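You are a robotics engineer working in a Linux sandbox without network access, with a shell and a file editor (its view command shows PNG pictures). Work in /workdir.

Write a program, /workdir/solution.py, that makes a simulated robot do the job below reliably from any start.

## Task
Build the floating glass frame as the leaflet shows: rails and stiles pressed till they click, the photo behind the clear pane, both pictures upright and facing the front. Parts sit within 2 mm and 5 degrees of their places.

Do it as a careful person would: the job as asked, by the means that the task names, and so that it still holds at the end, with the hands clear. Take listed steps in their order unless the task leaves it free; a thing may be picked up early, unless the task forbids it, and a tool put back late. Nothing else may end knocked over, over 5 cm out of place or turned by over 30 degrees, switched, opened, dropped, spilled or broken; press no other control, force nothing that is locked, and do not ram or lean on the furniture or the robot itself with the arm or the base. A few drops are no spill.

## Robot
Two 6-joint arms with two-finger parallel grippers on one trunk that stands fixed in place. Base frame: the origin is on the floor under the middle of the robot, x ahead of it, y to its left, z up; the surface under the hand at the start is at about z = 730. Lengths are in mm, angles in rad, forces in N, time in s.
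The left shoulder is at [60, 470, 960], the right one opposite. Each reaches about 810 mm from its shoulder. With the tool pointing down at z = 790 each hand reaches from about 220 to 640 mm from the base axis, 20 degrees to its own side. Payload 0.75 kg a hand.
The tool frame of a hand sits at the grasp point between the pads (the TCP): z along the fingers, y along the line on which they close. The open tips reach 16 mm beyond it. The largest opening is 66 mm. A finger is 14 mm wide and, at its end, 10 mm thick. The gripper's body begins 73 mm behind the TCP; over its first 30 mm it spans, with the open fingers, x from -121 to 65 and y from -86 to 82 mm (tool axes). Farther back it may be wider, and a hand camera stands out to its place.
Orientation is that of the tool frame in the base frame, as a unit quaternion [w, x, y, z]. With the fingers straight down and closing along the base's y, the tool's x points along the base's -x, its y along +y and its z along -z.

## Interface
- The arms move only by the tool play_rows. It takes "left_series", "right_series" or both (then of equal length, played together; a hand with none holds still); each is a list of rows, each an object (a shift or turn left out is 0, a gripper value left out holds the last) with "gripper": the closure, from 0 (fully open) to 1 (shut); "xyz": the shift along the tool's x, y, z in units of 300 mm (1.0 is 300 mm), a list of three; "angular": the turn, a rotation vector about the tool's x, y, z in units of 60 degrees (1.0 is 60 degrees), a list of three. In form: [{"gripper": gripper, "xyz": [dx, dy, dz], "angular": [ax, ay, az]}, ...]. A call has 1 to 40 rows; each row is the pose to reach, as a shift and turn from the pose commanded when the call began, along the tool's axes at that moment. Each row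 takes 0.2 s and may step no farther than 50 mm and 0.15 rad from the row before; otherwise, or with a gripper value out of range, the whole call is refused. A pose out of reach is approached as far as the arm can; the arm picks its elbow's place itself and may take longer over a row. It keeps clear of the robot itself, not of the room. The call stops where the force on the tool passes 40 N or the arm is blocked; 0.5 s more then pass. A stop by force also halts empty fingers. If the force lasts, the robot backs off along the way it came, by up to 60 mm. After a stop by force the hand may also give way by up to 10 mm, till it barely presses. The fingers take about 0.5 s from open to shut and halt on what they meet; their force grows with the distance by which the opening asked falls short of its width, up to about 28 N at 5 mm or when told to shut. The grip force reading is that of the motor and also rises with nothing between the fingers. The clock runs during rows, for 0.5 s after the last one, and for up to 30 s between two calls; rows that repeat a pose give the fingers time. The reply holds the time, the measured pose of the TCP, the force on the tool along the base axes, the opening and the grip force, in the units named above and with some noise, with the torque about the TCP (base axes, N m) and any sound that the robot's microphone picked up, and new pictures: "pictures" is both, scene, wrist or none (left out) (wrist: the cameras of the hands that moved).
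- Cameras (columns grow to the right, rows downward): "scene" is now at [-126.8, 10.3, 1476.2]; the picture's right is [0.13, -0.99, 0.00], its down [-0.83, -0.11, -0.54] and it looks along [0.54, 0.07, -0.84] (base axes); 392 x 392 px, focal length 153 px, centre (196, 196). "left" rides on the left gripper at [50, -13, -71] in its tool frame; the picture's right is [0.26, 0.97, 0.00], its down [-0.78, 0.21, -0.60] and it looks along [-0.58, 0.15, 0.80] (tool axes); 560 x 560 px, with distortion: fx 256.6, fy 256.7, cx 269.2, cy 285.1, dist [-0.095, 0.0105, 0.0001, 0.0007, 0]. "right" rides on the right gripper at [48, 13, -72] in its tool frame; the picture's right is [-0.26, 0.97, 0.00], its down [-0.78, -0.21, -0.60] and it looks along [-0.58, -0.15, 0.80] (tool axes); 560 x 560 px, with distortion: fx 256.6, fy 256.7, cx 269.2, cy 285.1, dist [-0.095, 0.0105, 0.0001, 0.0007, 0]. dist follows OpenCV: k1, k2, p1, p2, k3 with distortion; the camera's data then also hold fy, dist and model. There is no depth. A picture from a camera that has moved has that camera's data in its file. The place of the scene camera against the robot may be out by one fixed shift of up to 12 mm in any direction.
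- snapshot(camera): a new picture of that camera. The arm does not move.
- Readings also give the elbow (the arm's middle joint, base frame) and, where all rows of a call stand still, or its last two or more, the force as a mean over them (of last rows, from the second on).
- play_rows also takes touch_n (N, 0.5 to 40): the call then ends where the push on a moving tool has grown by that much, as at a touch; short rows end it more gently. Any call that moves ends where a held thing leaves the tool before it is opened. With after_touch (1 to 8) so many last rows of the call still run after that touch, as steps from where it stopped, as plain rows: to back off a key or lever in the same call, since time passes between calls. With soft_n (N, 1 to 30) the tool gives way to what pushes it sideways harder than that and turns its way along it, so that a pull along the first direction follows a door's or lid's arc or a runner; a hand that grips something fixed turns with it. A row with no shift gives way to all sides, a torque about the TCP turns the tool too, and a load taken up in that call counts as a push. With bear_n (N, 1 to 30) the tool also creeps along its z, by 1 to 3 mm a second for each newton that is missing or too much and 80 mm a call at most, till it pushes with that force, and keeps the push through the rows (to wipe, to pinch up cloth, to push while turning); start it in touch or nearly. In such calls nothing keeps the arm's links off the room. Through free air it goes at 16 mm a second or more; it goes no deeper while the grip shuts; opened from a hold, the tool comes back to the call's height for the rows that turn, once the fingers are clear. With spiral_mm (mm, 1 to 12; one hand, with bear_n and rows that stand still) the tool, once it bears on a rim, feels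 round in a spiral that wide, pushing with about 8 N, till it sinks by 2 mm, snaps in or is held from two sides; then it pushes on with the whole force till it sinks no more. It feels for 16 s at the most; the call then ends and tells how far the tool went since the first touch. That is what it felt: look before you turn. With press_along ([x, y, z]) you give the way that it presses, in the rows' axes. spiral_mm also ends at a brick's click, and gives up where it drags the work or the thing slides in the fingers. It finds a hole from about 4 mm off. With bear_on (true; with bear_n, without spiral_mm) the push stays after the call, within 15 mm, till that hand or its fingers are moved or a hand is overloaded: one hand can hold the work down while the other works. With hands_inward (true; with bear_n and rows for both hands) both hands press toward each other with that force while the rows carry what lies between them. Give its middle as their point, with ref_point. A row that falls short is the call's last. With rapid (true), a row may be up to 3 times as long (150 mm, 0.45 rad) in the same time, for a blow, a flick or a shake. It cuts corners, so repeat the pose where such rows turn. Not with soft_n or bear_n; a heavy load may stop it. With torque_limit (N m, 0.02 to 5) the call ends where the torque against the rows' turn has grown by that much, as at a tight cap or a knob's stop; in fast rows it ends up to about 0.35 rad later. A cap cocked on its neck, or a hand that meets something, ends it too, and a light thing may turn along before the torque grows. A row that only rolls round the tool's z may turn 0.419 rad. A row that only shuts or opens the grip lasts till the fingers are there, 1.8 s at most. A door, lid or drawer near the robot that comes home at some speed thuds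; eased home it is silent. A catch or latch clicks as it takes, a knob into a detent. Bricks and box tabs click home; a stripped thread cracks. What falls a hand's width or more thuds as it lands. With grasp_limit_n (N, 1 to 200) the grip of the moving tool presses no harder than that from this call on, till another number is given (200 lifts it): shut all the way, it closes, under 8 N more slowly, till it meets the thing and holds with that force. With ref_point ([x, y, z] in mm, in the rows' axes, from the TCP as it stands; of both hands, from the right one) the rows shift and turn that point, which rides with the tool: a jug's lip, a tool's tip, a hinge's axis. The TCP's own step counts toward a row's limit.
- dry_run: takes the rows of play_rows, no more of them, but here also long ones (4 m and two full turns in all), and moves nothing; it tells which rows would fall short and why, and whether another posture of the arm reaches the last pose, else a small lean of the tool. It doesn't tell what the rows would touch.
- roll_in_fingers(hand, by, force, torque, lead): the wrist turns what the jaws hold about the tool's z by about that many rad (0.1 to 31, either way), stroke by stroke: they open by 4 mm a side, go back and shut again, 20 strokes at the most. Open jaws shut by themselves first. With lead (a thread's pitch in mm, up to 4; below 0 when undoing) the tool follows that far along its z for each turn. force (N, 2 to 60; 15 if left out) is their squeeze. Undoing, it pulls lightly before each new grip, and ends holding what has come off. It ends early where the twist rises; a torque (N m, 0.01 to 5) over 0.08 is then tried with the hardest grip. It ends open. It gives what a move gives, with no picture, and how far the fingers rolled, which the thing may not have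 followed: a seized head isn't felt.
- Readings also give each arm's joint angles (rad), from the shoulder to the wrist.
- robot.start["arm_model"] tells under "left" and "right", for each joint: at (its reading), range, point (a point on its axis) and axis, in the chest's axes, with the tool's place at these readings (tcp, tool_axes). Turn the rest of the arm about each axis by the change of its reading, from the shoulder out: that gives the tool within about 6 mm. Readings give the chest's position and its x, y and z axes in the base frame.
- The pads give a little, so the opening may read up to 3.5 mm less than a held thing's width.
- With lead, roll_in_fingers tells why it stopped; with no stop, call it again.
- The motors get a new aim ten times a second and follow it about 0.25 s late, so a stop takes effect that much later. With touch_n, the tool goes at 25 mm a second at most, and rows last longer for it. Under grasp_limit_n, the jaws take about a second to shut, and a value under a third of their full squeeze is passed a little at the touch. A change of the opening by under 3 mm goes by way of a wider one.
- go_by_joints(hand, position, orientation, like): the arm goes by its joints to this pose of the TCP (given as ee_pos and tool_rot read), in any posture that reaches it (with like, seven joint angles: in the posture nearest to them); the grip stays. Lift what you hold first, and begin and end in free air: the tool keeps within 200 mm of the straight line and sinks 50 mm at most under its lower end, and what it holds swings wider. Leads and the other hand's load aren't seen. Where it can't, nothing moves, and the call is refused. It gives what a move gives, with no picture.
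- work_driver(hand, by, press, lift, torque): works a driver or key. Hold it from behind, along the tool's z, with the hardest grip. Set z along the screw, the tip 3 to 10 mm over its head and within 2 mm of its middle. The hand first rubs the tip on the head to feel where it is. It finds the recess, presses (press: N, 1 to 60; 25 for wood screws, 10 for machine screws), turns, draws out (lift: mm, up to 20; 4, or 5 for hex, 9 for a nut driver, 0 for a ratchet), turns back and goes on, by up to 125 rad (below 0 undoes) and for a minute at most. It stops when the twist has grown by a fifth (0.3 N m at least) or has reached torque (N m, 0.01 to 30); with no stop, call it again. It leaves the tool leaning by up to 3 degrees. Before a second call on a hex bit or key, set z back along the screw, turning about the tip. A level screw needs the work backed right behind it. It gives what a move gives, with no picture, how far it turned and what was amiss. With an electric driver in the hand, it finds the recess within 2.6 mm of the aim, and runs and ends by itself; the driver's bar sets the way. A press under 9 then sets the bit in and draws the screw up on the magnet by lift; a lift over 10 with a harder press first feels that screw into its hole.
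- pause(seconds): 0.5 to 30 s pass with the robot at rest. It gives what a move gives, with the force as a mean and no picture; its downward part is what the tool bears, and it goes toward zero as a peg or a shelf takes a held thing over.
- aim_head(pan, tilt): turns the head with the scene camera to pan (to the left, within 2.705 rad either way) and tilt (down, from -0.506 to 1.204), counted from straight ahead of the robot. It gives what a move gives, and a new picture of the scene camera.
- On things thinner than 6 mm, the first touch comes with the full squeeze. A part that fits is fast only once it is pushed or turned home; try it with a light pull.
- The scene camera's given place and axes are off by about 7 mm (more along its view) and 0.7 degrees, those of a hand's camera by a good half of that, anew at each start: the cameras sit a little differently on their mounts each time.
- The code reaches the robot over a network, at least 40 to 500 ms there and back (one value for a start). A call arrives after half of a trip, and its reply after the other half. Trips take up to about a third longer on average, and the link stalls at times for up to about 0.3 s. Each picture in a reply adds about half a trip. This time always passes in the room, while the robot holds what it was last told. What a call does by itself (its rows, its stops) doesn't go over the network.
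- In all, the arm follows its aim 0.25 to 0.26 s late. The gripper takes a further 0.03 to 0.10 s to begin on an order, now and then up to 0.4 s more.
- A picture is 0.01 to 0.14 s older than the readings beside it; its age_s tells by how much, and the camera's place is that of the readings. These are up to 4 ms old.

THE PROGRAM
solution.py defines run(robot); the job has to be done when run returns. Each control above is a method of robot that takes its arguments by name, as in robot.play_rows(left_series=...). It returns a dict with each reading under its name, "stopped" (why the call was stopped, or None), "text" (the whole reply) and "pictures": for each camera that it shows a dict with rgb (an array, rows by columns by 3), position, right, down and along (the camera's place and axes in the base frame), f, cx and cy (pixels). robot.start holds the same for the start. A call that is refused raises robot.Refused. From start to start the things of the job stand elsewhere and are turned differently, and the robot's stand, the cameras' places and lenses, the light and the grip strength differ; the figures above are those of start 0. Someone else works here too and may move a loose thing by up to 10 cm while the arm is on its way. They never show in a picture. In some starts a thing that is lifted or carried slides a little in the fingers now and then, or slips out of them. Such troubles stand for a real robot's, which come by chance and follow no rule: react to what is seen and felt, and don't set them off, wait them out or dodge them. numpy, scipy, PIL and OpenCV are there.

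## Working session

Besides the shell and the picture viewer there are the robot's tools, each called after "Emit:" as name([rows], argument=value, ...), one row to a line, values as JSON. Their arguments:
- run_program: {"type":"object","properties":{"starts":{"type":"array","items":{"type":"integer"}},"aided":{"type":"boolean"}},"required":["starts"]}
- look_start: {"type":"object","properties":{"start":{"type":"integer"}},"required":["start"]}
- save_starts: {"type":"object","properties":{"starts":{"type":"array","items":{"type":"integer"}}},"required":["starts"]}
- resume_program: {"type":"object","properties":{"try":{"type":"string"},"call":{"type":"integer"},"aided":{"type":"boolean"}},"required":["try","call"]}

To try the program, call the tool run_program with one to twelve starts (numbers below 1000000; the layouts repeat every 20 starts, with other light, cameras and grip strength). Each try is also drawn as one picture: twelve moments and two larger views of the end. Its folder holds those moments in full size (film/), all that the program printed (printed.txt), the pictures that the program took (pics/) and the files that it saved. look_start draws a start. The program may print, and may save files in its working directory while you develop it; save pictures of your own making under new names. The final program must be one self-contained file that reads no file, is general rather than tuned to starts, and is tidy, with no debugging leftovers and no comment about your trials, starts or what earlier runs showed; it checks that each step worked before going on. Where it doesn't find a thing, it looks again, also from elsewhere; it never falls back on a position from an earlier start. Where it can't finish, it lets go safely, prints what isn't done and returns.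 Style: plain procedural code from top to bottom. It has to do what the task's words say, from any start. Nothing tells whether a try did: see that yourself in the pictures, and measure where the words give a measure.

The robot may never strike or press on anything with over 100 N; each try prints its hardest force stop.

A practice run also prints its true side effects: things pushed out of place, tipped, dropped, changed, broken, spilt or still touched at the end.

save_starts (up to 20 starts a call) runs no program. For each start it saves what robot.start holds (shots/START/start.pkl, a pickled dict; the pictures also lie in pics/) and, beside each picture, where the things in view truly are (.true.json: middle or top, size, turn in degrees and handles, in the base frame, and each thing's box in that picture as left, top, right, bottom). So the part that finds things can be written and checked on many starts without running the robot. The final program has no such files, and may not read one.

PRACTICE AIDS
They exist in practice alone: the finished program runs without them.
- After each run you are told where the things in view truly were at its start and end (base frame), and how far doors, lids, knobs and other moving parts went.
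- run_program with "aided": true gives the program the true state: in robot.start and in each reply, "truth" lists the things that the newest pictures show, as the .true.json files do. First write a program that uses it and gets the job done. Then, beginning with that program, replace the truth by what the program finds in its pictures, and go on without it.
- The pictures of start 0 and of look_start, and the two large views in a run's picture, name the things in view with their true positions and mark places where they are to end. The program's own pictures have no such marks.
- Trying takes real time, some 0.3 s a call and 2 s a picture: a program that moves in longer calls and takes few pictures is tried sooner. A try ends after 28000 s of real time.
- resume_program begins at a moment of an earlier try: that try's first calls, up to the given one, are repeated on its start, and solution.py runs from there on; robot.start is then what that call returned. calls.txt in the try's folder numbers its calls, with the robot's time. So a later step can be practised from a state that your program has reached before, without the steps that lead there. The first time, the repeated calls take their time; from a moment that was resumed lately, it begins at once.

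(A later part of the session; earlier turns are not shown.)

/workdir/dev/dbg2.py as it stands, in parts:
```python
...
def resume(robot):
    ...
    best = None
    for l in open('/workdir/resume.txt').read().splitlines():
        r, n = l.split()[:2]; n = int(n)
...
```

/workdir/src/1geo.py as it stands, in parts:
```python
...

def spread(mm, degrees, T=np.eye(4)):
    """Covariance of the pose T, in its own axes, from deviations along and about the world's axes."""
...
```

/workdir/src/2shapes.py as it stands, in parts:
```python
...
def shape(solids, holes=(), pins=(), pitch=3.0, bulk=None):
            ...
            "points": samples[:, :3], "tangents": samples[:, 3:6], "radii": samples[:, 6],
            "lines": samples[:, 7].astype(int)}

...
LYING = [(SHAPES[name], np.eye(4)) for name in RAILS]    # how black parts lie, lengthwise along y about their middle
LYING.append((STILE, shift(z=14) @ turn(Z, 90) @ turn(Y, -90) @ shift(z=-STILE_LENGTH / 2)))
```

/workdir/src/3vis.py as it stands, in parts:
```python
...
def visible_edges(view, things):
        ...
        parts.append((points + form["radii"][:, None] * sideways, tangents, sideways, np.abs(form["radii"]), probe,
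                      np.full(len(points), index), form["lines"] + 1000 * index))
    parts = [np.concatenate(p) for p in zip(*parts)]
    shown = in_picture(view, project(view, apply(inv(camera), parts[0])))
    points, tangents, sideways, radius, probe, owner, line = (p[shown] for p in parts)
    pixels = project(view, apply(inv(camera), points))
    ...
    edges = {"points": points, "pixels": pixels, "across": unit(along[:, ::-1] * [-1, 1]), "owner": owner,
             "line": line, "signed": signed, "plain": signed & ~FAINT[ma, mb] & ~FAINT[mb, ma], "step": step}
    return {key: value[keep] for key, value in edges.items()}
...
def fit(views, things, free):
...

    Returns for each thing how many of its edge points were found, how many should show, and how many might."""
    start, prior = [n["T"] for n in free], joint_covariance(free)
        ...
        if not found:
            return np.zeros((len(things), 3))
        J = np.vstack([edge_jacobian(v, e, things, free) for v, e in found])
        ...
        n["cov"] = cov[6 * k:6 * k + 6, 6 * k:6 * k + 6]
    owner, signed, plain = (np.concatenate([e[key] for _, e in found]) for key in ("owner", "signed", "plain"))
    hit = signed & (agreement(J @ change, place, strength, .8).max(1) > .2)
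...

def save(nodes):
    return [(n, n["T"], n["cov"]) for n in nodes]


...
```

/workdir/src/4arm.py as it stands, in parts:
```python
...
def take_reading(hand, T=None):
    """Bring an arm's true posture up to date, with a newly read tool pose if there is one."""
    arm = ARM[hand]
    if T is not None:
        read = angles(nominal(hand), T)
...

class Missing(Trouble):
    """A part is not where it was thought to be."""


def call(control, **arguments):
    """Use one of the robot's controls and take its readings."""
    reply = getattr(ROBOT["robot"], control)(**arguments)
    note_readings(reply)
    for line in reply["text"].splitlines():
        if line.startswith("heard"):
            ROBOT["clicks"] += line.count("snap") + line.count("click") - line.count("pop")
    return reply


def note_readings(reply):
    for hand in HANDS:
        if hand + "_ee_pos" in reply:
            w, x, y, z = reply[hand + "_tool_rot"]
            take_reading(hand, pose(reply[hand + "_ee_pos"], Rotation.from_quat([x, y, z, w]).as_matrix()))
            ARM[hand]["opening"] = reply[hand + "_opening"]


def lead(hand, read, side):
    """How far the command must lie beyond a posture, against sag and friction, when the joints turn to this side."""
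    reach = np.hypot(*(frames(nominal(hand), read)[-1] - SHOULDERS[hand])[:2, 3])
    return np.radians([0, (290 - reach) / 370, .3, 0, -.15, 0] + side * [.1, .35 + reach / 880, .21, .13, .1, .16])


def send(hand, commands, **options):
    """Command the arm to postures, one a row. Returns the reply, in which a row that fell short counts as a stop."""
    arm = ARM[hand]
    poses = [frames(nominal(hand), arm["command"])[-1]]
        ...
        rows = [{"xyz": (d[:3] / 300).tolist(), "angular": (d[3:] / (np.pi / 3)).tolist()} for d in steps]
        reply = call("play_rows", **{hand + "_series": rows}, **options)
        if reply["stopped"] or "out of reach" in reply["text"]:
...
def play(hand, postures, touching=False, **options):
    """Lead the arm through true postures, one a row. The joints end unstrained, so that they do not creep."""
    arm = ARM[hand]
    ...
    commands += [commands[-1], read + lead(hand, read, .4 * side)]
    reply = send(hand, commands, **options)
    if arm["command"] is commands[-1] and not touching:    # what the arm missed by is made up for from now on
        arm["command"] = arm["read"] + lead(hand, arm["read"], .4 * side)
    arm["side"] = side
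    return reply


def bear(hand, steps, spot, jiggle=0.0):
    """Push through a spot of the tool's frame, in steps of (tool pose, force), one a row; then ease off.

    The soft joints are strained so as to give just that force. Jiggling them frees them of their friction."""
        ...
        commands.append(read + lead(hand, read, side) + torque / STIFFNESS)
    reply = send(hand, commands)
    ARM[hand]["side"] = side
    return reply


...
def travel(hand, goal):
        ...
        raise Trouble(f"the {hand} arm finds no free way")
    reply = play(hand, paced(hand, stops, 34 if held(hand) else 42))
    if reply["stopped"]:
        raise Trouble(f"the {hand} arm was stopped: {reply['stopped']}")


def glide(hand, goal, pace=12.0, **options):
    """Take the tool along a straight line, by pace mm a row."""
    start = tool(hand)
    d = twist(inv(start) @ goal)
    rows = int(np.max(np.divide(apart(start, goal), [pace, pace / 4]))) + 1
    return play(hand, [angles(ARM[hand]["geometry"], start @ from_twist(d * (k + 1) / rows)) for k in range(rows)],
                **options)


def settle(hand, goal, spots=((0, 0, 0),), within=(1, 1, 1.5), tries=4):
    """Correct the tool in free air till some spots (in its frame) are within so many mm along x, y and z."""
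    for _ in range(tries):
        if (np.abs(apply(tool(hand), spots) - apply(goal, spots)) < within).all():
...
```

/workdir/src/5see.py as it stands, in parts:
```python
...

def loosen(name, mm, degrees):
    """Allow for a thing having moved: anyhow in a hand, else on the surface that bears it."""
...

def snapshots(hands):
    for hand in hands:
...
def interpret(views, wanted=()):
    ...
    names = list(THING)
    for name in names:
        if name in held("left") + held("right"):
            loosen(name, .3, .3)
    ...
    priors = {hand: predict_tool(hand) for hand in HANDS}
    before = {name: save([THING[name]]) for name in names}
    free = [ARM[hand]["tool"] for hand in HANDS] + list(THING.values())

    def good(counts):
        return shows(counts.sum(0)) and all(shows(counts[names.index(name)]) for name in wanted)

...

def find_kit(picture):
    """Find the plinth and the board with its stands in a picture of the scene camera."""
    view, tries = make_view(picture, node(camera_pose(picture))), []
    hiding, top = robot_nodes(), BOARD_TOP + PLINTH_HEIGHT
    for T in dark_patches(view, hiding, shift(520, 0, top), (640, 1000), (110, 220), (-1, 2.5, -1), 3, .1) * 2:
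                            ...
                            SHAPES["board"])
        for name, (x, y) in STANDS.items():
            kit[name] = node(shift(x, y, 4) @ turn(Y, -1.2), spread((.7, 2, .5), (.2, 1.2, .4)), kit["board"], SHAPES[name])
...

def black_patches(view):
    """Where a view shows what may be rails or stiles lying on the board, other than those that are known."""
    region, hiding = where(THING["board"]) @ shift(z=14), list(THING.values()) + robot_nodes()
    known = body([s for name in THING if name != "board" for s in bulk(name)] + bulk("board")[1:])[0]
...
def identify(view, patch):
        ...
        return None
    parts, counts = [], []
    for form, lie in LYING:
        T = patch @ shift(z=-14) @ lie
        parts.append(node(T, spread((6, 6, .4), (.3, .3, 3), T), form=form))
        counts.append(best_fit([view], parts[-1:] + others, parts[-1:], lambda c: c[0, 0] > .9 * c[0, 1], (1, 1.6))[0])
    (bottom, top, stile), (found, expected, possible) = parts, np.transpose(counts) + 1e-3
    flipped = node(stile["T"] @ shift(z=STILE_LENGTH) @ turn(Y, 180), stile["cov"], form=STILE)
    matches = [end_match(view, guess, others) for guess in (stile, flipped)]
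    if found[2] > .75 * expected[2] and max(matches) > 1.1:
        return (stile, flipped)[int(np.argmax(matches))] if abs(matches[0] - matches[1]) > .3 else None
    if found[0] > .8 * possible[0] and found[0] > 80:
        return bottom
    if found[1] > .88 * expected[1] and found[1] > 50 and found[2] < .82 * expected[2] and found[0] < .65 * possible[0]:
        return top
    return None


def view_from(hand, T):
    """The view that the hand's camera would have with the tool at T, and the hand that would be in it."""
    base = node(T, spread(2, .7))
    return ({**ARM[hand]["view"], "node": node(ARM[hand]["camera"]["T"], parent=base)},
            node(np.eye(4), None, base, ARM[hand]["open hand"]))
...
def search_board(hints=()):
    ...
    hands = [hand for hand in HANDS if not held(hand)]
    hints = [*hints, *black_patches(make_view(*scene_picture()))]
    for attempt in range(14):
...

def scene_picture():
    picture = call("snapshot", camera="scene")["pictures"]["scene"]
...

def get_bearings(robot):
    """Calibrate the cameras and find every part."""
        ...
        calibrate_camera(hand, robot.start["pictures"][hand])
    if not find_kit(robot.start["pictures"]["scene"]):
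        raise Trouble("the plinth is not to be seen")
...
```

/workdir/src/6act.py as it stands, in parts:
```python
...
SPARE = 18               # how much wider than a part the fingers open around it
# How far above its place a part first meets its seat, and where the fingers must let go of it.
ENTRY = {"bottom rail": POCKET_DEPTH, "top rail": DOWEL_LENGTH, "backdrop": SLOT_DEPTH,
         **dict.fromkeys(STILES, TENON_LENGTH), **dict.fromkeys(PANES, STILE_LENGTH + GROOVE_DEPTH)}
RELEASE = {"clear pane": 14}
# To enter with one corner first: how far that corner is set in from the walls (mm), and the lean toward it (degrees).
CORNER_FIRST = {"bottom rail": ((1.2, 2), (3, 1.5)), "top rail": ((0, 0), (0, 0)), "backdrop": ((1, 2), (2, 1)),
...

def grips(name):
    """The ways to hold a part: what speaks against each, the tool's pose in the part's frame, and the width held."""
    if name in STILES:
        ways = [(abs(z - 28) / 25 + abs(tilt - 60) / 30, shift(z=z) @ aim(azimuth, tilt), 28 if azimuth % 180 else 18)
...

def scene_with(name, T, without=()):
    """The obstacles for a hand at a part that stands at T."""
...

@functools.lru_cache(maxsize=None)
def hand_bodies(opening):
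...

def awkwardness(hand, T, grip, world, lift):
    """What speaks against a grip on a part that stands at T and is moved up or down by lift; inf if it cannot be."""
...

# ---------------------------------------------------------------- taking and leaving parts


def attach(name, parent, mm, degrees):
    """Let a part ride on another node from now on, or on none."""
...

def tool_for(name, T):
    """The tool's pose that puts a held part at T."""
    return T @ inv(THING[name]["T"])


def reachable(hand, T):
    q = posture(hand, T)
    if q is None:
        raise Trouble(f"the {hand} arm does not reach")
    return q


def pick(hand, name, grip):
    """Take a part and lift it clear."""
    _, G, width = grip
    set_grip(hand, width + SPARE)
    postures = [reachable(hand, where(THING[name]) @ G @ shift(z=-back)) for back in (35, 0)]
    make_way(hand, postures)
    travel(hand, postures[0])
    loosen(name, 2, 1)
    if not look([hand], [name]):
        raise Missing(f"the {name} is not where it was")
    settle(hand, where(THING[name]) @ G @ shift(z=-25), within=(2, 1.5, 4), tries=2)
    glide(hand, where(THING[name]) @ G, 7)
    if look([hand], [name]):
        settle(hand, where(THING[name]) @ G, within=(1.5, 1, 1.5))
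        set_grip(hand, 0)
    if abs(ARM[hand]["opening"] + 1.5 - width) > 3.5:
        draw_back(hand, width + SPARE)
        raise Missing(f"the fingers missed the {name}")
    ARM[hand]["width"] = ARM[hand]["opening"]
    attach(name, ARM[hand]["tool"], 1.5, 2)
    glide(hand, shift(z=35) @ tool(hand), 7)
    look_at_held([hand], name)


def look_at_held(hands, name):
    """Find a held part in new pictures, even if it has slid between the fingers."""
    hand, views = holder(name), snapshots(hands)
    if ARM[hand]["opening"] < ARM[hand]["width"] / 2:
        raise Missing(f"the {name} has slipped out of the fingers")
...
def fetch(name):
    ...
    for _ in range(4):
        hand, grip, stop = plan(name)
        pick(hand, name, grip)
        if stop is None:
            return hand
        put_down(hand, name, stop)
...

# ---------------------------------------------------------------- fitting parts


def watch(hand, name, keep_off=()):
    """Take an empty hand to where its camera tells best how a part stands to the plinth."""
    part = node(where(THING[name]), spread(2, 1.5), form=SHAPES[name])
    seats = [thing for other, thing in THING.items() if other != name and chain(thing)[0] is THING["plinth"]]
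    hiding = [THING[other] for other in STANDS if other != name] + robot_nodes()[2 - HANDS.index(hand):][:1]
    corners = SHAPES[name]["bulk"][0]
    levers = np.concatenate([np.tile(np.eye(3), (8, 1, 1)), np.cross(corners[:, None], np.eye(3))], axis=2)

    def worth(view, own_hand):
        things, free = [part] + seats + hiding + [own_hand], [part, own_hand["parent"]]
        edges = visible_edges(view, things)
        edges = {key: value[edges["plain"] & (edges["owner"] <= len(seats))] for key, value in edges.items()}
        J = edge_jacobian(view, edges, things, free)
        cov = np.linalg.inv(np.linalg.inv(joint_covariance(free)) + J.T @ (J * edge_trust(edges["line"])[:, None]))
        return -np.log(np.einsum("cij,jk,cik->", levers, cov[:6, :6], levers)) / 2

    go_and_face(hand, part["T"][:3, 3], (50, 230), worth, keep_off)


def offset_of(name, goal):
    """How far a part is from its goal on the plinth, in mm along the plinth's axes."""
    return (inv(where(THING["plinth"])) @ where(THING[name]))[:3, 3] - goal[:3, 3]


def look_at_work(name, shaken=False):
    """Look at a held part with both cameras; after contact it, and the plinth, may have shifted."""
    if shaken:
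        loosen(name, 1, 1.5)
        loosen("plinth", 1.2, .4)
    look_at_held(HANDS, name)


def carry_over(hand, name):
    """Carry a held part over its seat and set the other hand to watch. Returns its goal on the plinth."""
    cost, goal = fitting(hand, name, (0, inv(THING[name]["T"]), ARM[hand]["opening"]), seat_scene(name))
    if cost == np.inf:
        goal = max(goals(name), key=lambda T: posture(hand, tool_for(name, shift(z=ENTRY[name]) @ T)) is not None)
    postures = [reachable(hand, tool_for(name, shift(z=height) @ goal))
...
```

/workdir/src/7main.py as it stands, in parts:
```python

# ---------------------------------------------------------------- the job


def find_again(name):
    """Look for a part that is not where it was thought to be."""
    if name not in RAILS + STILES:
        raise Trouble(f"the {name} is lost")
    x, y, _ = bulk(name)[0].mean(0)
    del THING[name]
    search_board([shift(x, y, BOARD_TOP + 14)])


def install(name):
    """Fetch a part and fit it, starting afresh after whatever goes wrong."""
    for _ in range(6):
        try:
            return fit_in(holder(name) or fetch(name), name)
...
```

```bash
cd /workdir && cp -r src src_v1
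python - <<'E'
exec(open('dev/ed.py').read())
# geo
sub('src/1geo.py','def spread(','''def levelled(T, like):
    """The second pose, slid and turned on the table to where the first one is."""
    D = T @ inv(like)
    return pose([*T[:2, 3], like[2, 3]]) @ turn(Z, np.degrees(np.arctan2(D[1, 0], D[0, 0]))) @ pose(R=like[:3, :3])


def spread(''')
# shapes
sub('src/2shapes.py','''            "lines": samples[:, 7].astype(int)}''','''            "lines": samples[:, 7].astype(int),
            "crosswise": np.abs(samples[:, 3 + np.ptp(solids[0][0] if bulk is None else bulk[0], axis=0).argmax()]) < .5}''')
# vis
sub('src/3vis.py','''form["lines"] + 1000 * index))''','''form["lines"] + 1000 * index, form["crosswise"]))''')
sub('src/3vis.py','radius, probe, owner, line = ','radius, probe, owner, line, crosswise = ')
sub('src/3vis.py','''             "line": line, "signed": signed, "plain": signed & ~FAINT[ma, mb] & ~FAINT[mb, ma], "step": step}''',
'''             "line": line, "crosswise": crosswise, "step": step, "signed": signed,
             "plain": signed & ~FAINT[ma, mb] & ~FAINT[mb, ma]}''')
sub('src/3vis.py','''    Returns for each thing how many of its edge points were found, how many should show, and how many might."""''',
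'''    Returns for each thing how many of its edge points were found, how many should show and how many might, and the
    first two counts again for the edges that run across its length."""''')
sub('src/3vis.py','np.zeros((len(things), 3))','np.zeros((len(things), 5))')
between('src/3vis.py','    owner, signed, plain = (','\n\ndef save(','''    owner, signed, plain, crosswise = (np.concatenate([e[key] for _, e in found])
                                       for key in ("owner", "signed", "plain", "crosswise"))
    hit = signed & (agreement(J @ change, place, strength, .8).max(1) > .2)
    kinds = (hit, hit | plain, signed, hit & crosswise, (hit | plain) & crosswise)
    return np.stack([np.bincount(owner[kind], minlength=len(things)) for kind in kinds], axis=1)
''')
# arm
between('src/4arm.py','class Missing(','def note_readings','''class Missing(Trouble):
    """A thing is not where it was thought to be."""

    def __init__(self, name, what):
        super().__init__(f"the {name} {what}")
        self.name = name


def call(control, **arguments):
    """Use one of the robot's controls and take its readings."""
    try:
        reply = getattr(ROBOT["robot"], control)(**arguments)
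    except ROBOT["robot"].Refused as refusal:
        raise Trouble(f"the robot refused: {refusal}") from refusal
    note_readings(reply)
    for line in reply["text"].splitlines():
        if line.startswith("heard"):
            ROBOT["clicks"] += line.count("snap") + line.count("click") - line.count("pop")
    return reply


def check_hold():
    """Notice a part that has left the fingers."""
    for hand, arm in ARM.items():
        for name in held(hand):
            if arm["opening"] < arm["width"] / 2:
                THING[name].update(T=where(THING[name]), parent=None)
                raise Missing(name, "has slipped out of the fingers")


''')
sub('src/4arm.py','.35 + reach / 880','.5 + reach / 880')
between('src/4arm.py','def send(','    arm = ARM[hand]\n    poses','''def send(hand, commands):
    """Command the arm to postures, one a row. Returns whether it could follow them all."""
''')
between('src/4arm.py','        reply = call("play_rows", **{hand + "_series": rows}','    """Lead the arm through','''        reply = call("play_rows", **{hand + "_series": rows})
        followed = not reply["stopped"] and "out of reach" not in reply["text"]
        arm["command"] = commands[-1] if followed else arm["read"] + lead(hand, arm["read"], np.zeros(6))
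        check_hold()
        if reply["stopped"]:
            raise Trouble(f"the {hand} arm was stopped: {reply['stopped']}")
        if not followed:
            return False
    return True


def play(hand, postures, touching=False):
''')
between('src/4arm.py','    reply = send(hand, commands, **options)','\n\ndef bear(','''    arm["side"] = side
    followed = send(hand, commands)
    if followed and not touching:    # what the arm missed by is made up for from now on
        arm["command"] = arm["read"] + lead(hand, arm["read"], .4 * side)
    return followed
''')
sub('src/4arm.py','''    reply = send(hand, commands)
    ARM[hand]["side"] = side
    return reply
''','''    ARM[hand]["side"] = side
    send(hand, commands)
''')
sub('src/4arm.py','in steps of (tool pose, force), one a row; then ease off.','in steps of (tool pose, force), one a row.')
between('src/4arm.py','    reply = play(hand, paced(','\n\ndef settle(','''    play(hand, paced(hand, stops, 34 if held(hand) else 42))
    if way_length(ARM[hand]["q"], goal) > 60:
        raise Trouble(f"the {hand} arm does not get where it should")


def glide(hand, goal, pace=12.0, touching=False):
    """Take the tool along a straight line, by pace mm a row."""
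    start = tool(hand)
    d = twist(inv(start) @ goal)
    rows = int(np.max(np.divide(apart(start, goal), [pace, pace / 4]))) + 1
    play(hand, [angles(ARM[hand]["geometry"], start @ from_twist(d * (k + 1) / rows)) for k in range(rows)], touching)
''')
between('src/4arm.py','def settle(',None,'''def settle(hand, goal, within, tries=4):
    """Correct the tool in free air till it is within so many mm of a pose along that pose's axes."""
    for _ in range(tries):
        if (np.abs((inv(goal) @ tool(hand))[:3, 3]) > within).any():
            glide(hand, goal)


def set_grip(hand, opening):
    call("play_rows", **{hand + "_series": [{"gripper": float(np.clip(1 - opening / 66, 0, 1))}]})
''')
sub('src/4arm.py','''    arm["side"] = side
    followed = send(hand, commands)
    if followed and not touching:    # what the arm missed by is made up for from now on
        arm["command"] = arm["read"] + lead(hand, arm["read"], .4 * side)
    return followed
''','''    arm["side"] = side
    if send(hand, commands) and not touching:    # what the arm missed by is made up for from now on
        arm["command"] = arm["read"] + lead(hand, arm["read"], .4 * side)
''')
# see
between('src/5see.py','def loosen(','def snapshots','''def on_table(mm, degrees, T=np.eye(4)):
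    """Covariance of the pose of a thing that may slide and turn on the table."""
    return spread((mm, mm, .01), (.002, .002, degrees), T)


def loosen(name, mm, degrees):
    """Allow for a thing having moved: anyhow in a hand, else on the table, along with what it stands in."""
    if holder(name):
        THING[name]["cov"] = THING[name]["cov"] + spread(mm, degrees)
    else:
        base = chain(THING[name])[0]
        base["cov"] = base["cov"] + on_table(mm, degrees, base["T"])


def lodge(thing, parent, home, mm, degrees):
    """Let a thing stand in a stand or a seat, which keeps it within some mm and degrees of a pose on its parent."""
    slack = spread(mm, degrees)
    thing.update(T=home, cov=slack, parent=parent, home=home, slack=slack)
    return thing


def in_stand(name, board):
    return lodge(node(None, form=SHAPES[name]), board, shift(*STANDS[name], 4) @ turn(Y, -1.2), (.7, 1, .3), (.1, .7, .3))


def age(name):
    """Trust a thing's pose a little less than after the last look; a lodged thing is drawn to its home."""
    thing = THING[name]
    if holder(name) or thing["parent"] is None:
        loosen(name, *((.3, .3) if holder(name) else (.02, .01) if name == "plinth" else (.3, .15)))
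    else:
        thing["T"] = thing["home"] @ from_twist(.8 * twist(inv(thing["home"]) @ thing["T"]))
        thing["cov"] = .64 * thing["cov"] + .36 * thing["slack"]


def shows(count):
    """Whether enough of a thing's expected edge points were found, also of those that tell its place lengthwise."""
    return count[0] >= max(15, .5 * count[1]) and count[3] >= .45 * count[4] - 1.5


''')
between('src/5see.py','''    for name in names:
        if name in held("left")''','    free = [ARM','''    before = {name: save([THING[name]]) for name in names}
    for name in names:
        age(name)
    priors = {hand: predict_tool(hand) for hand in HANDS}
''')
between('src/5see.py','        for name, (x, y) in STANDS.items():','\n\ndef black_patches','''        kit.update({name: in_stand(name, kit["board"]) for name in STANDS})
        counts = fit([view], list(kit.values()) + hiding, [kit["plinth"], kit["board"]])
        tries.append((merit(counts), shows(counts[0]), kit))
    _, found, kit = max(tries, key=lambda t: t[0], default=(0, False, None))
    if found:
        kit["plinth"].update(T=levelled(kit["plinth"]["T"], shift(z=top)), cov=on_table(.05, .02))
        kit["board"].update(T=levelled(where(kit["board"]), shift(z=BOARD_TOP)), parent=None, cov=on_table(6, 1))
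        THING.update(kit)
    return found
''')
sub('src/5see.py','def snapshots','''def merit(counts):
    return 3 * counts[:, 0].sum() - 2 * counts[:, 1].sum()


def snapshots''')
between('src/5see.py','    parts, counts = [], []','def view_from','''    parts, counts = [], []
    for form, lie in LYING:
        T = patch @ shift(z=-14) @ lie
        part = node(T, spread((6, 6, .4), (.3, .3, 3), T), form=form)
        counts.append(best_fit([view], [part] + others, [part], lambda c: c[0, 0] > .9 * c[0, 1], (1, 1.6))[0])
        parts.append(node(levelled(part["T"], T), on_table(1, .5, part["T"]), form=form))
    found, expected, possible = np.transpose(counts)[:3] + 1e-3
    s = 2 + int(found[3] / expected[3] > found[2] / expected[2] + .05)
    bottom, top, stile = parts[0], parts[1], parts[s]
    flipped = node(stile["T"] @ shift(z=STILE_LENGTH) @ turn(Y, 180), stile["cov"], form=STILE)
    matches = [end_match(view, guess, others) for guess in (stile, flipped)]
    if found[s] > .75 * expected[s] and max(matches) > 1.1:
        return (stile, flipped)[int(np.argmax(matches))] if abs(matches[0] - matches[1]) > .3 else None
    if found[0] > .8 * possible[0] and found[0] > 80:
        return bottom
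    if found[1] > .88 * expected[1] and found[1] > 50 and found[2] < .82 * expected[2] and found[0] < .65 * possible[0]:
        return top
    return None


''')
sub('src/2shapes.py','''LYING.append((STILE, shift(z=14) @ turn(Z, 90) @ turn(Y, -90) @ shift(z=-STILE_LENGTH / 2)))''',
'''LYING += [(STILE, shift(z=z) @ turn(Z, 90) @ turn(Y, -90) @ turn(Z, roll) @ shift(z=-STILE_LENGTH / 2))
          for z, roll in ((14, 0), (9, 90))]''')
between('src/5see.py','def scene_picture','def get_bearings','''def scene_view():
    picture = call("snapshot", camera="scene")["pictures"]["scene"]
    return make_view(picture, node(camera_pose(picture)))


def find_plinth():
    """Find the plinth again, with what stands on it, by fitting it to the scene camera's picture from many places."""
    view, plinth, tries = scene_view(), THING["plinth"], []
    things, last = [thing for thing in THING.values() if chain(thing)[0] is plinth], plinth["T"]
    hiding = [THING[name] for name in STANDS if chain(THING[name])[0] is not plinth] + robot_nodes()
    for x, y in itertools.product(range(-100, 101, 25), repeat=2):
        if np.hypot(x, y) < 115:
            plinth.update(T=shift(x, y) @ last, cov=spread((9, 9, 6), (.3, .3, 4)))
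            counts = fit([view], things + hiding, [plinth])
            tries.append((merit(counts[:len(things)]), levelled(plinth["T"], last)))
    plinth.update(T=max(tries, key=lambda t: t[0])[1], cov=on_table(4, 1.5))


''')
sub('src/5see.py','black_patches(make_view(*scene_picture()))','black_patches(scene_view())')
between('src/5see.py','    if not find_kit(robot.start',None,'''    view = make_view(robot.start["pictures"]["scene"], node(camera_pose(robot.start["pictures"]["scene"])))
    for pan, tilt in ((0, 1), (.3, .85), (-.3, .85), (0, .7)):
        if find_kit(view):
            return search_board()
        for hand in HANDS:
            travel(hand, RESTING[hand])
        call("aim_head", pan=pan, tilt=tilt)
        view = scene_view()
    raise Trouble("the plinth is not to be seen")
''')
sub('src/5see.py','''def find_kit(picture):
    """Find the plinth and the board with its stands in a picture of the scene camera."""
    view, tries = make_view(picture, node(camera_pose(picture))), []
    hiding, top = robot_nodes(), BOARD_TOP + PLINTH_HEIGHT''','''def find_kit(view):
    """Find the plinth and the board with its stands in a view of the scene camera."""
    hiding, top, tries = robot_nodes(), BOARD_TOP + PLINTH_HEIGHT, []''')
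E
python - <<'E'
import os; os.chdir('/workdir')
exec(open('dev/ed.py').read())
f='src/6act.py'
between(f,'# How far above its place','\n\ndef grips','''# How far above its place a part first meets its seat, and where the fingers must let go of it.
ENTRY = {"bottom rail": POCKET_DEPTH, "top rail": DOWEL_LENGTH, "backdrop": SLOT_DEPTH,
         **dict.fromkeys(STILES, TENON_LENGTH), **dict.fromkeys(PANES, STILE_LENGTH + GROOVE_DEPTH)}
RELEASE = {"clear pane": 14}
''')
between(f,'def scene_with','@functools','''def scene_with(name, T, without=(), extra=()):
    """The obstacles for a hand at a part that stands at T."""
    return body(surroundings([name, *without]) + bulk(name, T) + list(extra))


''')
between(f,'def awkwardness','\n\n# ---------------------------------------------------------------- taking','''def awkwardness(hand, T, grip, world, lift, least=5):
    """What speaks against a grip on a part that stands at T and is lifted from there; inf if it cannot be."""
    _, G, width = grip
    postures = []
    for at in (T @ G, T @ G @ shift(z=-35), shift(z=lift) @ T @ G):
        postures.append(posture(hand, at))
        if postures[-1] is None:
            return np.inf
    fingers, palm = hand_bodies(round(width + SPARE))
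    room = min(min(4 * clearance(hand, q, fingers, world), clearance(hand, q, palm, world)) for q in postures[:2])
    reach = min(np.min(postures - LOWEST), np.min(HIGHEST - postures))
    return np.inf if room < least else max(20 - room, 0) / 8 + max(.35 - reach, 0) * 7


def fitting(hand, name, grip, world, least=5):
    """The awkwardness of fitting a part with a grip, and the goal that suits the grip best."""
    release = RELEASE.get(name, 0)
    return min(((awkwardness(hand, shift(z=release) @ goal, grip, world, ENTRY[name] + 25 - release, least), goal)
                for goal in goals(name)), key=lambda option: option[0])


def seat_scene(name):
    return scene_with(name, shift(z=RELEASE.get(name, 0)) @ goals(name)[0], PANES if name in PANES else ())


def plan(name):
    """The hand and the grip to take a part with, and where to bring it for another grip if that is needed."""
    giver, T = holder(name), where(THING[name])
    ways = [(hand, grip) for hand in HANDS if hand != giver for grip in grips(name)]
    here, there = scene_with(name, T, extra=arm_solids(giver, ARM[giver]["q"]) if giver else ()), seat_scene(name)
    taking = np.array([awkwardness(hand, T, grip, here, 35) for hand, grip in ways])
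    placing = np.array([grip[0] + fitting(hand, name, grip, there)[0] for hand, grip in ways])
    best = int(np.argmin(taking + placing))
    options = [(taking[best] + placing[best], *ways[best], None)]
    if options[0][0] > placing.min() + 4 and not giver:
        first = [k for k in np.argsort(taking + [.5 * grip[0] for _, grip in ways])[:12] if taking[k] < np.inf]
        second = [k for k in np.argsort(placing)[:20] if placing[k] < np.inf]
        for stop in itertools.islice(meeting_spots(name) if name in STANDS else free_spots(name), 120):
            world = scene_with(name, stop)
            leaving, k = min(((taking[k] + .5 * ways[k][1][0] + awkwardness(ways[k][0], stop, ways[k][1], world, 35), k)
                              for k in first), default=(np.inf, 0))
            if leaving == np.inf:
                continue
            hand, grip = ways[k]
            if name in STANDS:
                world = scene_with(name, stop, extra=arm_solids(hand, posture(hand, stop @ grip[1])))
            retaking = min((placing[j] + awkwardness(ways[j][0], stop, ways[j][1], world, 35) for j in second
                            if name not in STANDS or ways[j][0] != hand), default=np.inf)
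            options.append((2 + .3 * leaving + retaking, hand, grip, stop))
    cost, hand, grip, stop = min(options, key=lambda option: option[0])
    if cost == np.inf:
        raise Trouble(f"no grip on the {name} leads to its place")
    return hand, grip, stop


def free_spots(name):
    """Random poses in which a part would lie free on the board, on the face that it lies on."""
    board, T = where(THING["board"]), where(THING[name])
    middle = bulk(name)[0].mean(0) * [1, 1, 0]
    others = body([s for other in THING if other not in (name, "board") for s in bulk(other)] + bulk("board")[1:])[0]
    for _ in range(3000):
        spot = apply(board, [RNG.uniform(-150, 50), RNG.uniform(-330, 330), 0]) * [1, 1, 0]
        stop = pose(spot) @ turn(Z, RNG.uniform(-180, 180)) @ pose(-middle) @ T
        points = body(bulk(name, stop))[1]
        if (np.abs(apply(inv(board), points)[:, :2]) < [172, 390]).all() and distance(points, others) > 20:
            yield stop


def meeting_spots(name):
    """Random upright poses in free air in which a part may pass from one hand to the other."""
    others = body(surroundings([name]))[0]
    for _ in range(3000):
        stop = shift(*RNG.uniform([300, -100, 800], [520, 100, 1000])) @ turn(Z, RNG.uniform(-15, 15))
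        if distance(body(bulk(name, stop))[1], others) > 50:
            yield stop
''')
between(f,'def attach(',None,'''def tool_for(name, T):
    """The tool's pose that puts a held part at T."""
    return T @ inv(THING[name]["T"])


def reachable(hand, T):
    q = posture(hand, T)
    if q is None:
        raise Trouble(f"the {hand} arm does not reach")
    return q


def pick(hand, name, grip):
    """Take a part from where it lies or stands, or from the other hand, and lift it clear."""
    (_, G, width), thing, giver = grip, THING[name], holder(name)
    set_grip(hand, width + SPARE)
    postures = [reachable(hand, where(thing) @ G @ shift(z=-back)) for back in (35, 0)]
    make_way(hand, postures)
    travel(hand, postures[0])
    loosen(name, 2, .5)
    if not look(HANDS if giver else [hand], [name]):
        raise Missing(name, "is not where it was")
    settle(hand, where(thing) @ G @ shift(z=-25), (4, 2, 4), 2)
    glide(hand, where(thing) @ G, 7)
    if look(HANDS if giver else [hand], [name]) or name in STANDS:    # a pane hardly shows edge on
        settle(hand, where(thing) @ G, (2, 1.2, 1.5))
        set_grip(hand, 0)
    if abs(ARM[hand]["opening"] + .8 - width) > min(3, width / 2):
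        draw_back(hand, width + SPARE)
        raise Missing(name, "is not between the fingers")
    ARM[hand]["width"], T = ARM[hand]["opening"], where(thing)
    thing.update(T=inv(tool(hand)) @ T, parent=ARM[hand]["tool"], cov=spread(1.5, 2), origin=thing.get("origin") if giver else T)
    if giver:
        draw_back(giver, width + SPARE)
    else:
        glide(hand, shift(z=35) @ tool(hand), 7)
    look_at_held(HANDS if giver else [hand], name)


def look_at_held(hands, name):
    """Find a held part in new pictures, even if it has slid between the fingers. Returns the counts of the fit."""
    thing, views = THING[name], snapshots(hands)
    for mm, degrees in ((0, 0), (3, 4), (6, 10)):
        thing["cov"] = thing["cov"] + spread((mm, 0, mm), (0, degrees, 0), thing["T"])
        counts = interpret(views, [name])
        if shows(counts[name]):
            return counts
    raise Trouble(f"the {name} does not show in the fingers")


def draw_back(hand, opening):
    """Open the fingers and draw them back from a part."""
    set_grip(hand, opening)
    glide(hand, tool(hand) @ shift(z=-35), 8)


def put_down(hand, name, stop):
    """Set a part down on the board or into its stand."""
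    postures = [reachable(hand, tool_for(name, shift(z=height) @ stop)) for height in (35, 0)]
    make_way(hand, postures)
    travel(hand, postures[0])
    look_at_held([hand], name)
    over = 23 if name in STANDS else 4
    glide(hand, tool_for(name, shift(z=over + 3) @ stop), 8)
    settle(hand, tool_for(name, shift(z=over) @ stop), (2, .6, 2) if name in STANDS else 2.5)
    glide(hand, tool_for(name, shift(z=-1) @ stop), 2, touching=True)
    THING[name] = in_stand(name, THING["board"]) if name in STANDS else node(stop, on_table(4, 2, stop), form=SHAPES[name])
    draw_back(hand, ARM[hand]["opening"] + SPARE)
    look([hand], [name])


def fetch(name):
    """Get a part into a hand, in a grip that suits its place. Returns the hand."""
    for _ in range(5):
        hand = holder(name)
        if hand and THING[name]["stop"] is None:
            return hand
        if hand and name in STANDS:
            travel(hand, reachable(hand, tool_for(name, THING[name]["stop"])))
        elif hand:
            put_down(hand, name, THING[name]["stop"])
        hand, grip, stop = plan(name)
        THING[name]["next stop"] = stop
        pick(hand, name, grip)
    raise Trouble(f"the {name} does not get into a suitable grip")
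''')
sub(f,'''def pick(hand, name, grip):
    """Take a part from where it lies or stands, or from the other hand, and lift it clear."""''','''def pick(name, hand, grip, stop):
    """Take a part from where it lies or stands, or from the other hand, and lift it clear."""''')
sub(f,'''        hand, grip, stop = plan(name)
        THING[name]["next stop"] = stop
        pick(hand, name, grip)
''','''        pick(name, *plan(name))
''')
sub(f,'''cov=spread(1.5, 2), origin=thing.get("origin") if giver else T)
    if giver:
        draw_back(giver, width + SPARE)
    else:
''','''cov=spread(1.5, 2), stop=stop)
    if giver:
        draw_back(giver, width + SPARE)
    else:
        thing["origin"] = T
''')
open('src/7fit.py','w').write('''

# ---------------------------------------------------------------- fitting parts

SUPPORTS = {**dict.fromkeys(STILES, ("bottom rail",)), **dict.fromkeys((*PANES, "top rail"), STILES)}
# A corner of the end with which a part enters its seat.
FOOT = {**dict.fromkeys(RAILS, (14, 66, 0)), **dict.fromkeys(STILES, (7.8, 3.8, -TENON_LENGTH)),
        **dict.fromkeys(PANES, (1.5, 52.5, 0)), "backdrop": (2.5, 90, 0)}
# A part enters with one corner first. That corner is set in from the seat's walls along x and y (mm) while the part
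# leans toward it and its other end lags (degrees); it dips so far (mm) before pushes along x and y (N) slide it home.
TACTICS = {
    "bottom rail": {"inset": (3, 4), "lean": (5, 1.2, 0), "dip": 2, "push": (2.5, 2.5)},
    **dict.fromkeys(STILES, {"inset": (2.5, 2), "lean": (6, 9, 0), "dip": 1, "push": (2.2, 2)}),
    "photo pane": {"inset": (1.75, 2.5), "lean": (0, 7, 0), "dip": 2.5, "push": (0, 1.2)},
    "clear pane": {"inset": (3, .8), "lean": (0, 1.8, 0), "dip": 0, "push": (1.2, 1)},
    "top rail": {"inset": (0, 0), "lean": (0, 0, 0), "dip": 0, "push": (0, 0)},
    "backdrop": {"inset": (3, 4), "lean": (4, 1.2, .6), "dip": .5, "push": (1.5, 1.8)},
}


def seat(name):
    """A part's goal on the plinth, moved along with the parts that it enters."""
    goal, drift = THING[name]["goal"], []
    for support in (THING[other] for other in SUPPORTS.get(name, ())):
        mouth = goal[:3, 3] + [0, support["home"][1, 3], FOOT[name][2] + ENTRY[name]]
        drift.append(apply(support["T"] @ inv(support["home"]), mouth) - mouth)
    return pose(np.mean(drift, axis=0)) @ goal @ turn(Z, np.degrees((drift[-1][0] - drift[0][0]) / 114)) if drift else goal


def foot_corners(name):
    return np.array([(x, y, 1) for x in (-1, 1) for y in (-1, 1)]) * FOOT[name]


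def foot_offsets(name):
    """How far the corners of a part's foot are from their places, along the plinth's axes, lowest first."""
    corners = foot_corners(name)
    offsets = apply(inv(where(THING["plinth"])) @ where(THING[name]), corners) - apply(seat(name), corners)
    return offsets[np.argsort(offsets[:, 2])]


def height_of(name):
    return foot_offsets(name)[:, 2].mean()


def tool_over(name, corner, height, inset=0.0, lean=0.0):
    """The tool's pose that holds a corner of a part's foot over its place, with shares of the inset and the lean."""
    goal, tactics = seat(name), TACTICS[name]
    pivot = pose(goal[:3, 3] + np.multiply(FOOT[name], [*corner, 1]))
    a, b, c = lean * np.multiply(tactics["lean"], [corner[0], -corner[1], -corner[0] * corner[1]])
    moved = shift(*-corner * tactics["inset"] * inset, height) @ pivot @ turn(Z, c) @ turn(Y, a) @ turn(X, b) @ inv(pivot)
    return tool_for(name, where(THING["plinth"]) @ moved @ goal)


def levers(n, points):
    """How points that ride on a node move along the world's axes when the node moves."""
    T = where(n)
    axes = np.broadcast_to(T[:3, :3], (len(points), 3, 3))
    return np.concatenate([axes, np.cross(apply(inv(T), points)[:, None], axes)], axis=2)


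def watch(hand, name, keep_off=()):
    """Take an empty hand to where its camera tells best how a part's foot stands to what it enters."""
    loose = {other: node(where(THING[other]), spread(1.5, 1), form=SHAPES[other])
             for other in (name, *SUPPORTS.get(name, ("plinth",)))}
    built = [thing for other, thing in THING.items() if other not in loose and chain(thing)[0] is THING["plinth"]]
    hiding = [THING[other] for other in STANDS if other != name and THING[other]["parent"] is THING["board"]]
    hiding += robot_nodes()[2 - HANDS.index(hand):][:1]
    part, *supports = loose.values()
    corners = apply(part["T"], foot_corners(name))
    nearest = np.argmin([np.linalg.norm(corners - support["T"][:3, 3], axis=1) for support in supports], axis=0)
    gap = np.concatenate([levers(part, corners)] + [-levers(support, corners) * (nearest == k)[:, None, None]
                                                    for k, support in enumerate(supports)], axis=2)

    def worth(view, own_hand):
        things, free = [part, *supports, *built, *hiding, own_hand], [part, *supports, own_hand["parent"]]
        edges = visible_edges(view, things)
        edges = {key: value[edges["plain"] & (edges["owner"] < len(loose) + len(built))] for key, value in edges.items()}
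        J = edge_jacobian(view, edges, things, free)
        cov = np.linalg.inv(np.linalg.inv(joint_covariance(free)) + J.T @ (J * edge_trust(edges["line"])[:, None]))
        return -np.log(np.einsum("cij,jk,cik->", gap, cov[:-6, :-6], gap) + 8e3 * np.trace(cov[3:5, 3:5])) / 2

    go_and_face(hand, corners.mean(0), (50, 230), worth, keep_off)


def look_at_work(name, shaken=True):
    """Look at a held part with both cameras; after contact it, and the plinth, may have shifted."""
    if shaken:
        loosen(name, 1, 1.5)
        loosen("plinth", 1.2, .4)
    if not shows(look_at_held(HANDS, name)["plinth"]):
        loosen("plinth", 4, 1.5)
        if not look(HANDS, ["plinth"]):
            raise Missing("plinth", "is not where it was")


def carry_over(hand, name):
    """Carry a held part over its seat and set the other hand to watch. Returns the corners to enter with."""
    thing = THING[name]
    grip = (0, inv(thing["T"]), ARM[hand]["width"])
    cost, goal = fitting(hand, name, grip, seat_scene(name), -3)
    if cost == np.inf:
        raise Trouble(f"the grip on the {name} does not suit its place")
    thing["goal"] = inv(where(THING["plinth"])) @ goal
    world = body(surroundings([name]))
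    corners = [np.array([x, y]) for x in (1, -1) for y in (1, -1) if x > 0 or name not in PANES]
    leaning = [tool_over(name, corner, ENTRY[name], 1, 1) for corner in corners]
    best = np.argsort([awkwardness(hand, T @ thing["T"], grip, world, 10, -3) for T in leaning], kind="stable")[:2]
    poses = [tool_for(name, shift(z=height) @ goal) for height in (ENTRY[name] + 24, RELEASE.get(name, 0))]
    postures = [angles(ARM[hand]["geometry"], T) for T in poses + [leaning[k] for k in best]]
    make_way(hand, postures)
    travel(hand, postures[0])
    watch(OTHER[hand], name, [solid for q in postures[1:] for solid in arm_solids(hand, q)])
    look_at_work(name)
    return [corners[k] for k in best]


def press(hand, name, steps, jiggle=0.0):
    """Push a held part through its foot, in steps of (tool pose, force along the plinth's axes)."""
    axes = where(THING["plinth"])[:3, :3]
    bear(hand, [(T, axes @ force) for T, force in steps], apply(THING[name]["T"], FOOT[name] * Z), jiggle)


def enter(hand, name, corner):
    """Get a part's foot into its seat: one corner first, well inside, then slid to the walls till the rest drops in."""
    tactics, entry = TACTICS[name], ENTRY[name]
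    clear, rest = (11 if name in PANES else 5), entry - tactics["dip"]
    tip = apply(inv(seat(name)), seat(name)[:3, 3] + np.multiply(FOOT[name], [*corner, 1]))
    for height in (clear + 5, clear, clear, clear, clear):
        T = tool_over(name, corner, entry + height, 1, 1)
        miss = apply(where(THING[name]), tip) - apply(T @ THING[name]["T"], tip)
        if (np.abs(miss) < [*np.maximum(np.multiply(tactics["inset"], .4), .6), 4]).all() and apart(tool(hand), T)[1] < 1:
            break
        glide(hand, T, 5)
        look_at_work(name, False)
    heights = [*np.linspace(entry + clear, rest, 5)[1:], rest]
    press(hand, name, [(tool_over(name, corner, z, 1, 1), -2 * Z * (z == rest)) for z in heights])
    for strength in (1, 1.6, 2.3):
        x, y = strength * corner * tactics["push"]
        steps = [(tool_over(name, corner, rest, (x == 0, 1), 1), [x, 0, -2])] * 5
        steps += [(tool_over(name, corner, rest, (x == 0, 0), 1), [x, y, -2])] * 6
        steps += [(tool_over(name, corner, rest + (entry - 6 - rest) * t, (x == 0, 0), 1 - .7 * t), [.7 * x, .7 * y, -3.5])
                  for t in (.2, .4, .6, .8, 1, 1, 1, 1)]
        press(hand, name, steps, 1)
        look_at_work(name)
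        offsets = foot_offsets(name)
        if (offsets[0, :2] * corner > [3.5, 2.5]).any():
            return False
        if offsets[2, 2] < entry - 1.5:
            return True
    return False


def push_home(hand, name, corner):
    """Straighten a part that has entered its seat, and push it down to its place; rails and stiles till they click."""
    clicks, end, lean = ROBOT["clicks"], RELEASE.get(name, 0), .3
    inset = (name == "photo pane", 0)
    for _ in range(12):
        height = height_of(name)
        aim_at = max(height - (8 if lean else 24), end)
        sideways = .3 * corner * TACTICS[name]["push"] * [lean > 0 or name in PANES, lean > 0]
        steps = [(tool_over(name, corner, height + (aim_at - height) * t, inset, lean * (1 - t)), [*sideways, -3])
                 for t in (.15, .3, .5, .7, .85, 1, 1, 1, 1)]
        press(hand, name, steps, .8 * (height - aim_at < 9))
        look_at_work(name)
        if height_of(name) < end + 2 or ROBOT["clicks"] > clicks or (height_of(name) > height - 1 and not lean):
            break
        lean = 0
    if name in RAILS + STILES:
        return snap_in(hand, name, corner, clicks)
    if name == "photo pane" and height_of(name) < 3:
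        press(hand, name, [(tool_over(name, corner, 0), [1.5, 0, -1])] * 6, .8)
    return height_of(name) < end + 3


def snap_in(hand, name, corner, clicks):
    """Press a part ever harder till it clicks. If no click is heard, a light pull tells whether it is fast."""
    for force in (7, 10, 13, 16, 19):
        if ROBOT["clicks"] > clicks and height_of(name) < 2.5:
            break
        press(hand, name, [(tool_over(name, corner, min(height_of(name), 1)), -force * Z)] * 6, .6)
        look_at_work(name)
    if ROBOT["clicks"] > clicks:
        return True
    height = height_of(name)
    press(hand, name, [(tool(hand), pull * Z) for pull in (-9, 0, 2, 4, 5, 5, 5, 5)], .6)
    look_at_work(name)
    return height_of(name) < min(height + 1.2, 3.5)


def let_go(hand, name):
    """Leave a part in its seat and see that it stays there."""
    ease_off(hand)
    slack = ((.8, .4, .4), (.2, .6, .3)) if name in STANDS else ((.4, .4, .4), (.4, .4, .4))
    lodge(THING[name], THING["plinth"], THING[name]["goal"], *slack)
    draw_back(hand, ARM[hand]["width"] + SPARE)
    loosen("plinth", 1.2, .4)
    for _ in range(2):
        if look(HANDS, [name]):
            return
        watch(OTHER[hand], name)
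    raise Missing(name, "does not show in its seat")


def fit_in(hand, name):
    """Put a held part into its place and let go of it."""
    for corner in carry_over(hand, name) * 2:
        if enter(hand, name, corner) and push_home(hand, name, corner):
            return let_go(hand, name)
        ease_off(hand)
        glide(hand, shift(z=ENTRY[name] + 14 - foot_offsets(name)[0, 2]) @ tool(hand), 5)
        look_at_work(name)
    raise Trouble(f"the {name} does not go into its seat")
''')
os.remove('src/7main.py')
open('src/8main.py','w').write('''

# ---------------------------------------------------------------- the job


def find_again(name):
    """Look for a thing that is not where it was thought to be."""
    if name == "plinth":
        for hand in HANDS:
            travel(hand, RESTING[hand])
        find_plinth()
    elif name in RAILS + STILES:
        x, y, _ = bulk(name)[0].mean(0)
        del THING[name]
        search_board([shift(x, y, BOARD_TOP + 14)])
    elif not holder(name):
        thing = THING[name] = in_stand(name, THING["board"])
        for mm in (3, 8, 16):
            hand = min(HANDS, key=lambda h: apart(SHOULDERS[h], where(thing))[0])
            overlook(hand, pose(bulk(name)[0].mean(0)))
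            loosen(name, mm / 2, .5)
            thing["cov"] = thing["cov"] + spread((0, mm, 0), (0, 1.5, 0))
            if look([hand], [name]):
                thing["home"] = shift(y=thing["T"][1, 3] - thing["home"][1, 3]) @ thing["home"]
                return
        raise Trouble(f"the {name} is not to be found")


def install(name):
    """Fetch a part and fit it, starting afresh after whatever goes wrong."""
    for _ in range(6):
        try:
            return fit_in(fetch(name), name)
        except Trouble as trouble:
            print(f"{trouble}; trying again")
            for hand in HANDS:
                ease_off(hand)
            if isinstance(trouble, Missing):
                find_again(trouble.name)
            elif holder(name) and name in RAILS + STILES:
                THING[name]["stop"] = THING[name]["origin"]
    raise Trouble(f"the {name} could not be fitted")


def clear_hands():
    """Put back what a hand still holds, and take both hands away from the work."""
    for hand in HANDS:
        try:
            for name in held(hand):
                put_down(hand, name, THING[name]["origin"])
            travel(hand, RESTING[hand])
        except Trouble as trouble:
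            print(f"The {hand} hand stays where it is: {trouble}.")


def run(robot):
    to_do = list(PLACES)
    try:
        get_bearings(robot)
        while to_do:
            install(to_do[0])
            print(f"The {to_do.pop(0)} is in its place.")
    except Trouble as trouble:
        print(f"Giving up: {trouble}. Not fitted: {', '.join(to_do)}.")
    clear_hands()
''')
E
grep -n "def play\|_play\|_law\|_fit_in\|_plan\b" dev/dbg2.py
```

```text
52:_play = play
53:def play(hand, postures, **k):
54:    r = _play(hand, postures, **k); G = frames(ARM[hand]['geometry'], postures[-1])[-1]
90:_plan = plan
92:    t = time.process_time(); r = _plan(name)
95:_law = look_at_work
97:    _law(name, *a, **k); P('REL', name, rel(name), 'sd', sd(THING[name]), 'plinth', where(THING['plinth'])[:3, 3])
```

```bash
cd /workdir && cat dev/c4.py build.py; ls shots | head -30 | tr '\n' ' '
```

```text
# planner on true layouts
exec(open('dev/off.py').read()); exec(open('dev/dbg2.py').read()); DBG['off']=True
def setup(s):
    st=pickle.load(open('shots/%d/start.pkl'%s,'rb'))
    THING.clear()
    for hand in HANDS:
        ARM[hand] = {"errors": np.zeros(30), "doubt": np.diag(ARM_DOUBT ** 2), "tool": node(np.eye(4)),"side": np.zeros(6), "open hand": shape([(s, HAND) for s in hand_solids(66, 1.5)])}
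    note_readings(st)
    tr=json.load(open('shots/%d/pics/000_scene.true.json'%s))['things']
    Pc={1:(525,0),4:(575,50),13:(575,50),6:(525,100),9:(525,100),16:(525,100),8:(475,150),10:(475,0),17:(475,0),11:(475,100),12:(475,100),14:(475,-50),15:(475,-50)}.get(s%20,(475,50)); Pl=shift(Pc[0],Pc[1],759)
    THING['plinth']=node(Pl,spread(1,1),None,SHAPES['plinth']); THING['board']=node(Pl@shift(-50,0,-20),spread(1,1),None,SHAPES['board'])
    for n,(x,y) in STANDS.items(): THING[n]=node(shift(x,y,4)@turn(Y,-1.2),spread(1,1),THING['board'],SHAPES[n])
    for n,(x,y,yaw) in zip(STILES,[(-107,-182,2),(-115,-236,-3)]): THING[n]=node(Pl@shift(x,y,-6)@turn(Z,yaw)@turn(Y,-90)@shift(z=-STILE_LENGTH/2),spread(1,1),None,STILE)
    for n in RAILS:
        t=[t for t in tr if n in t['name']]
        c,yaw=(t[0]['centre'],t[0]['yaw']) if t else ((Pc[0]-110,Pc[1]+(250 if n[0]=='b' else -320)),0)
        THING[n]=node(shift(c[0],c[1],739)@turn(Z,yaw-90),spread(1,1),None,SHAPES[n])
if __name__=='__main__':
  for s in map(int,sys.argv[1:]):
    setup(s); print('layout',s,where(THING['plinth'])[:2,3])
    for n in PLACES:
        for k in range(3):
            try: h,g,stop=plan(n)
            except Trouble as e: print(e); break
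            if stop is None: break
            THING[n]['T']=stop
        THING[n].update(T=PLACES[n],parent=THING['plinth'])
import sys,glob
src=''.join(open(f).read() for f in sorted(glob.glob('/workdir/src/[0-9]*.py')))
src=src.rstrip('\n')+'\n'
if __name__=='__main__':
    extra=''.join(open('/workdir/dev/'+a+'.py').read() for a in sys.argv[1:])
    open('/workdir/solution.py','w').write(src+extra); compile(src+extra,'s','exec'); print(src.count('\n'),'lines')
0 1 10 11 12 13 14 15 16 17 18 19 2 3 4 5 6 7 8 9 
```

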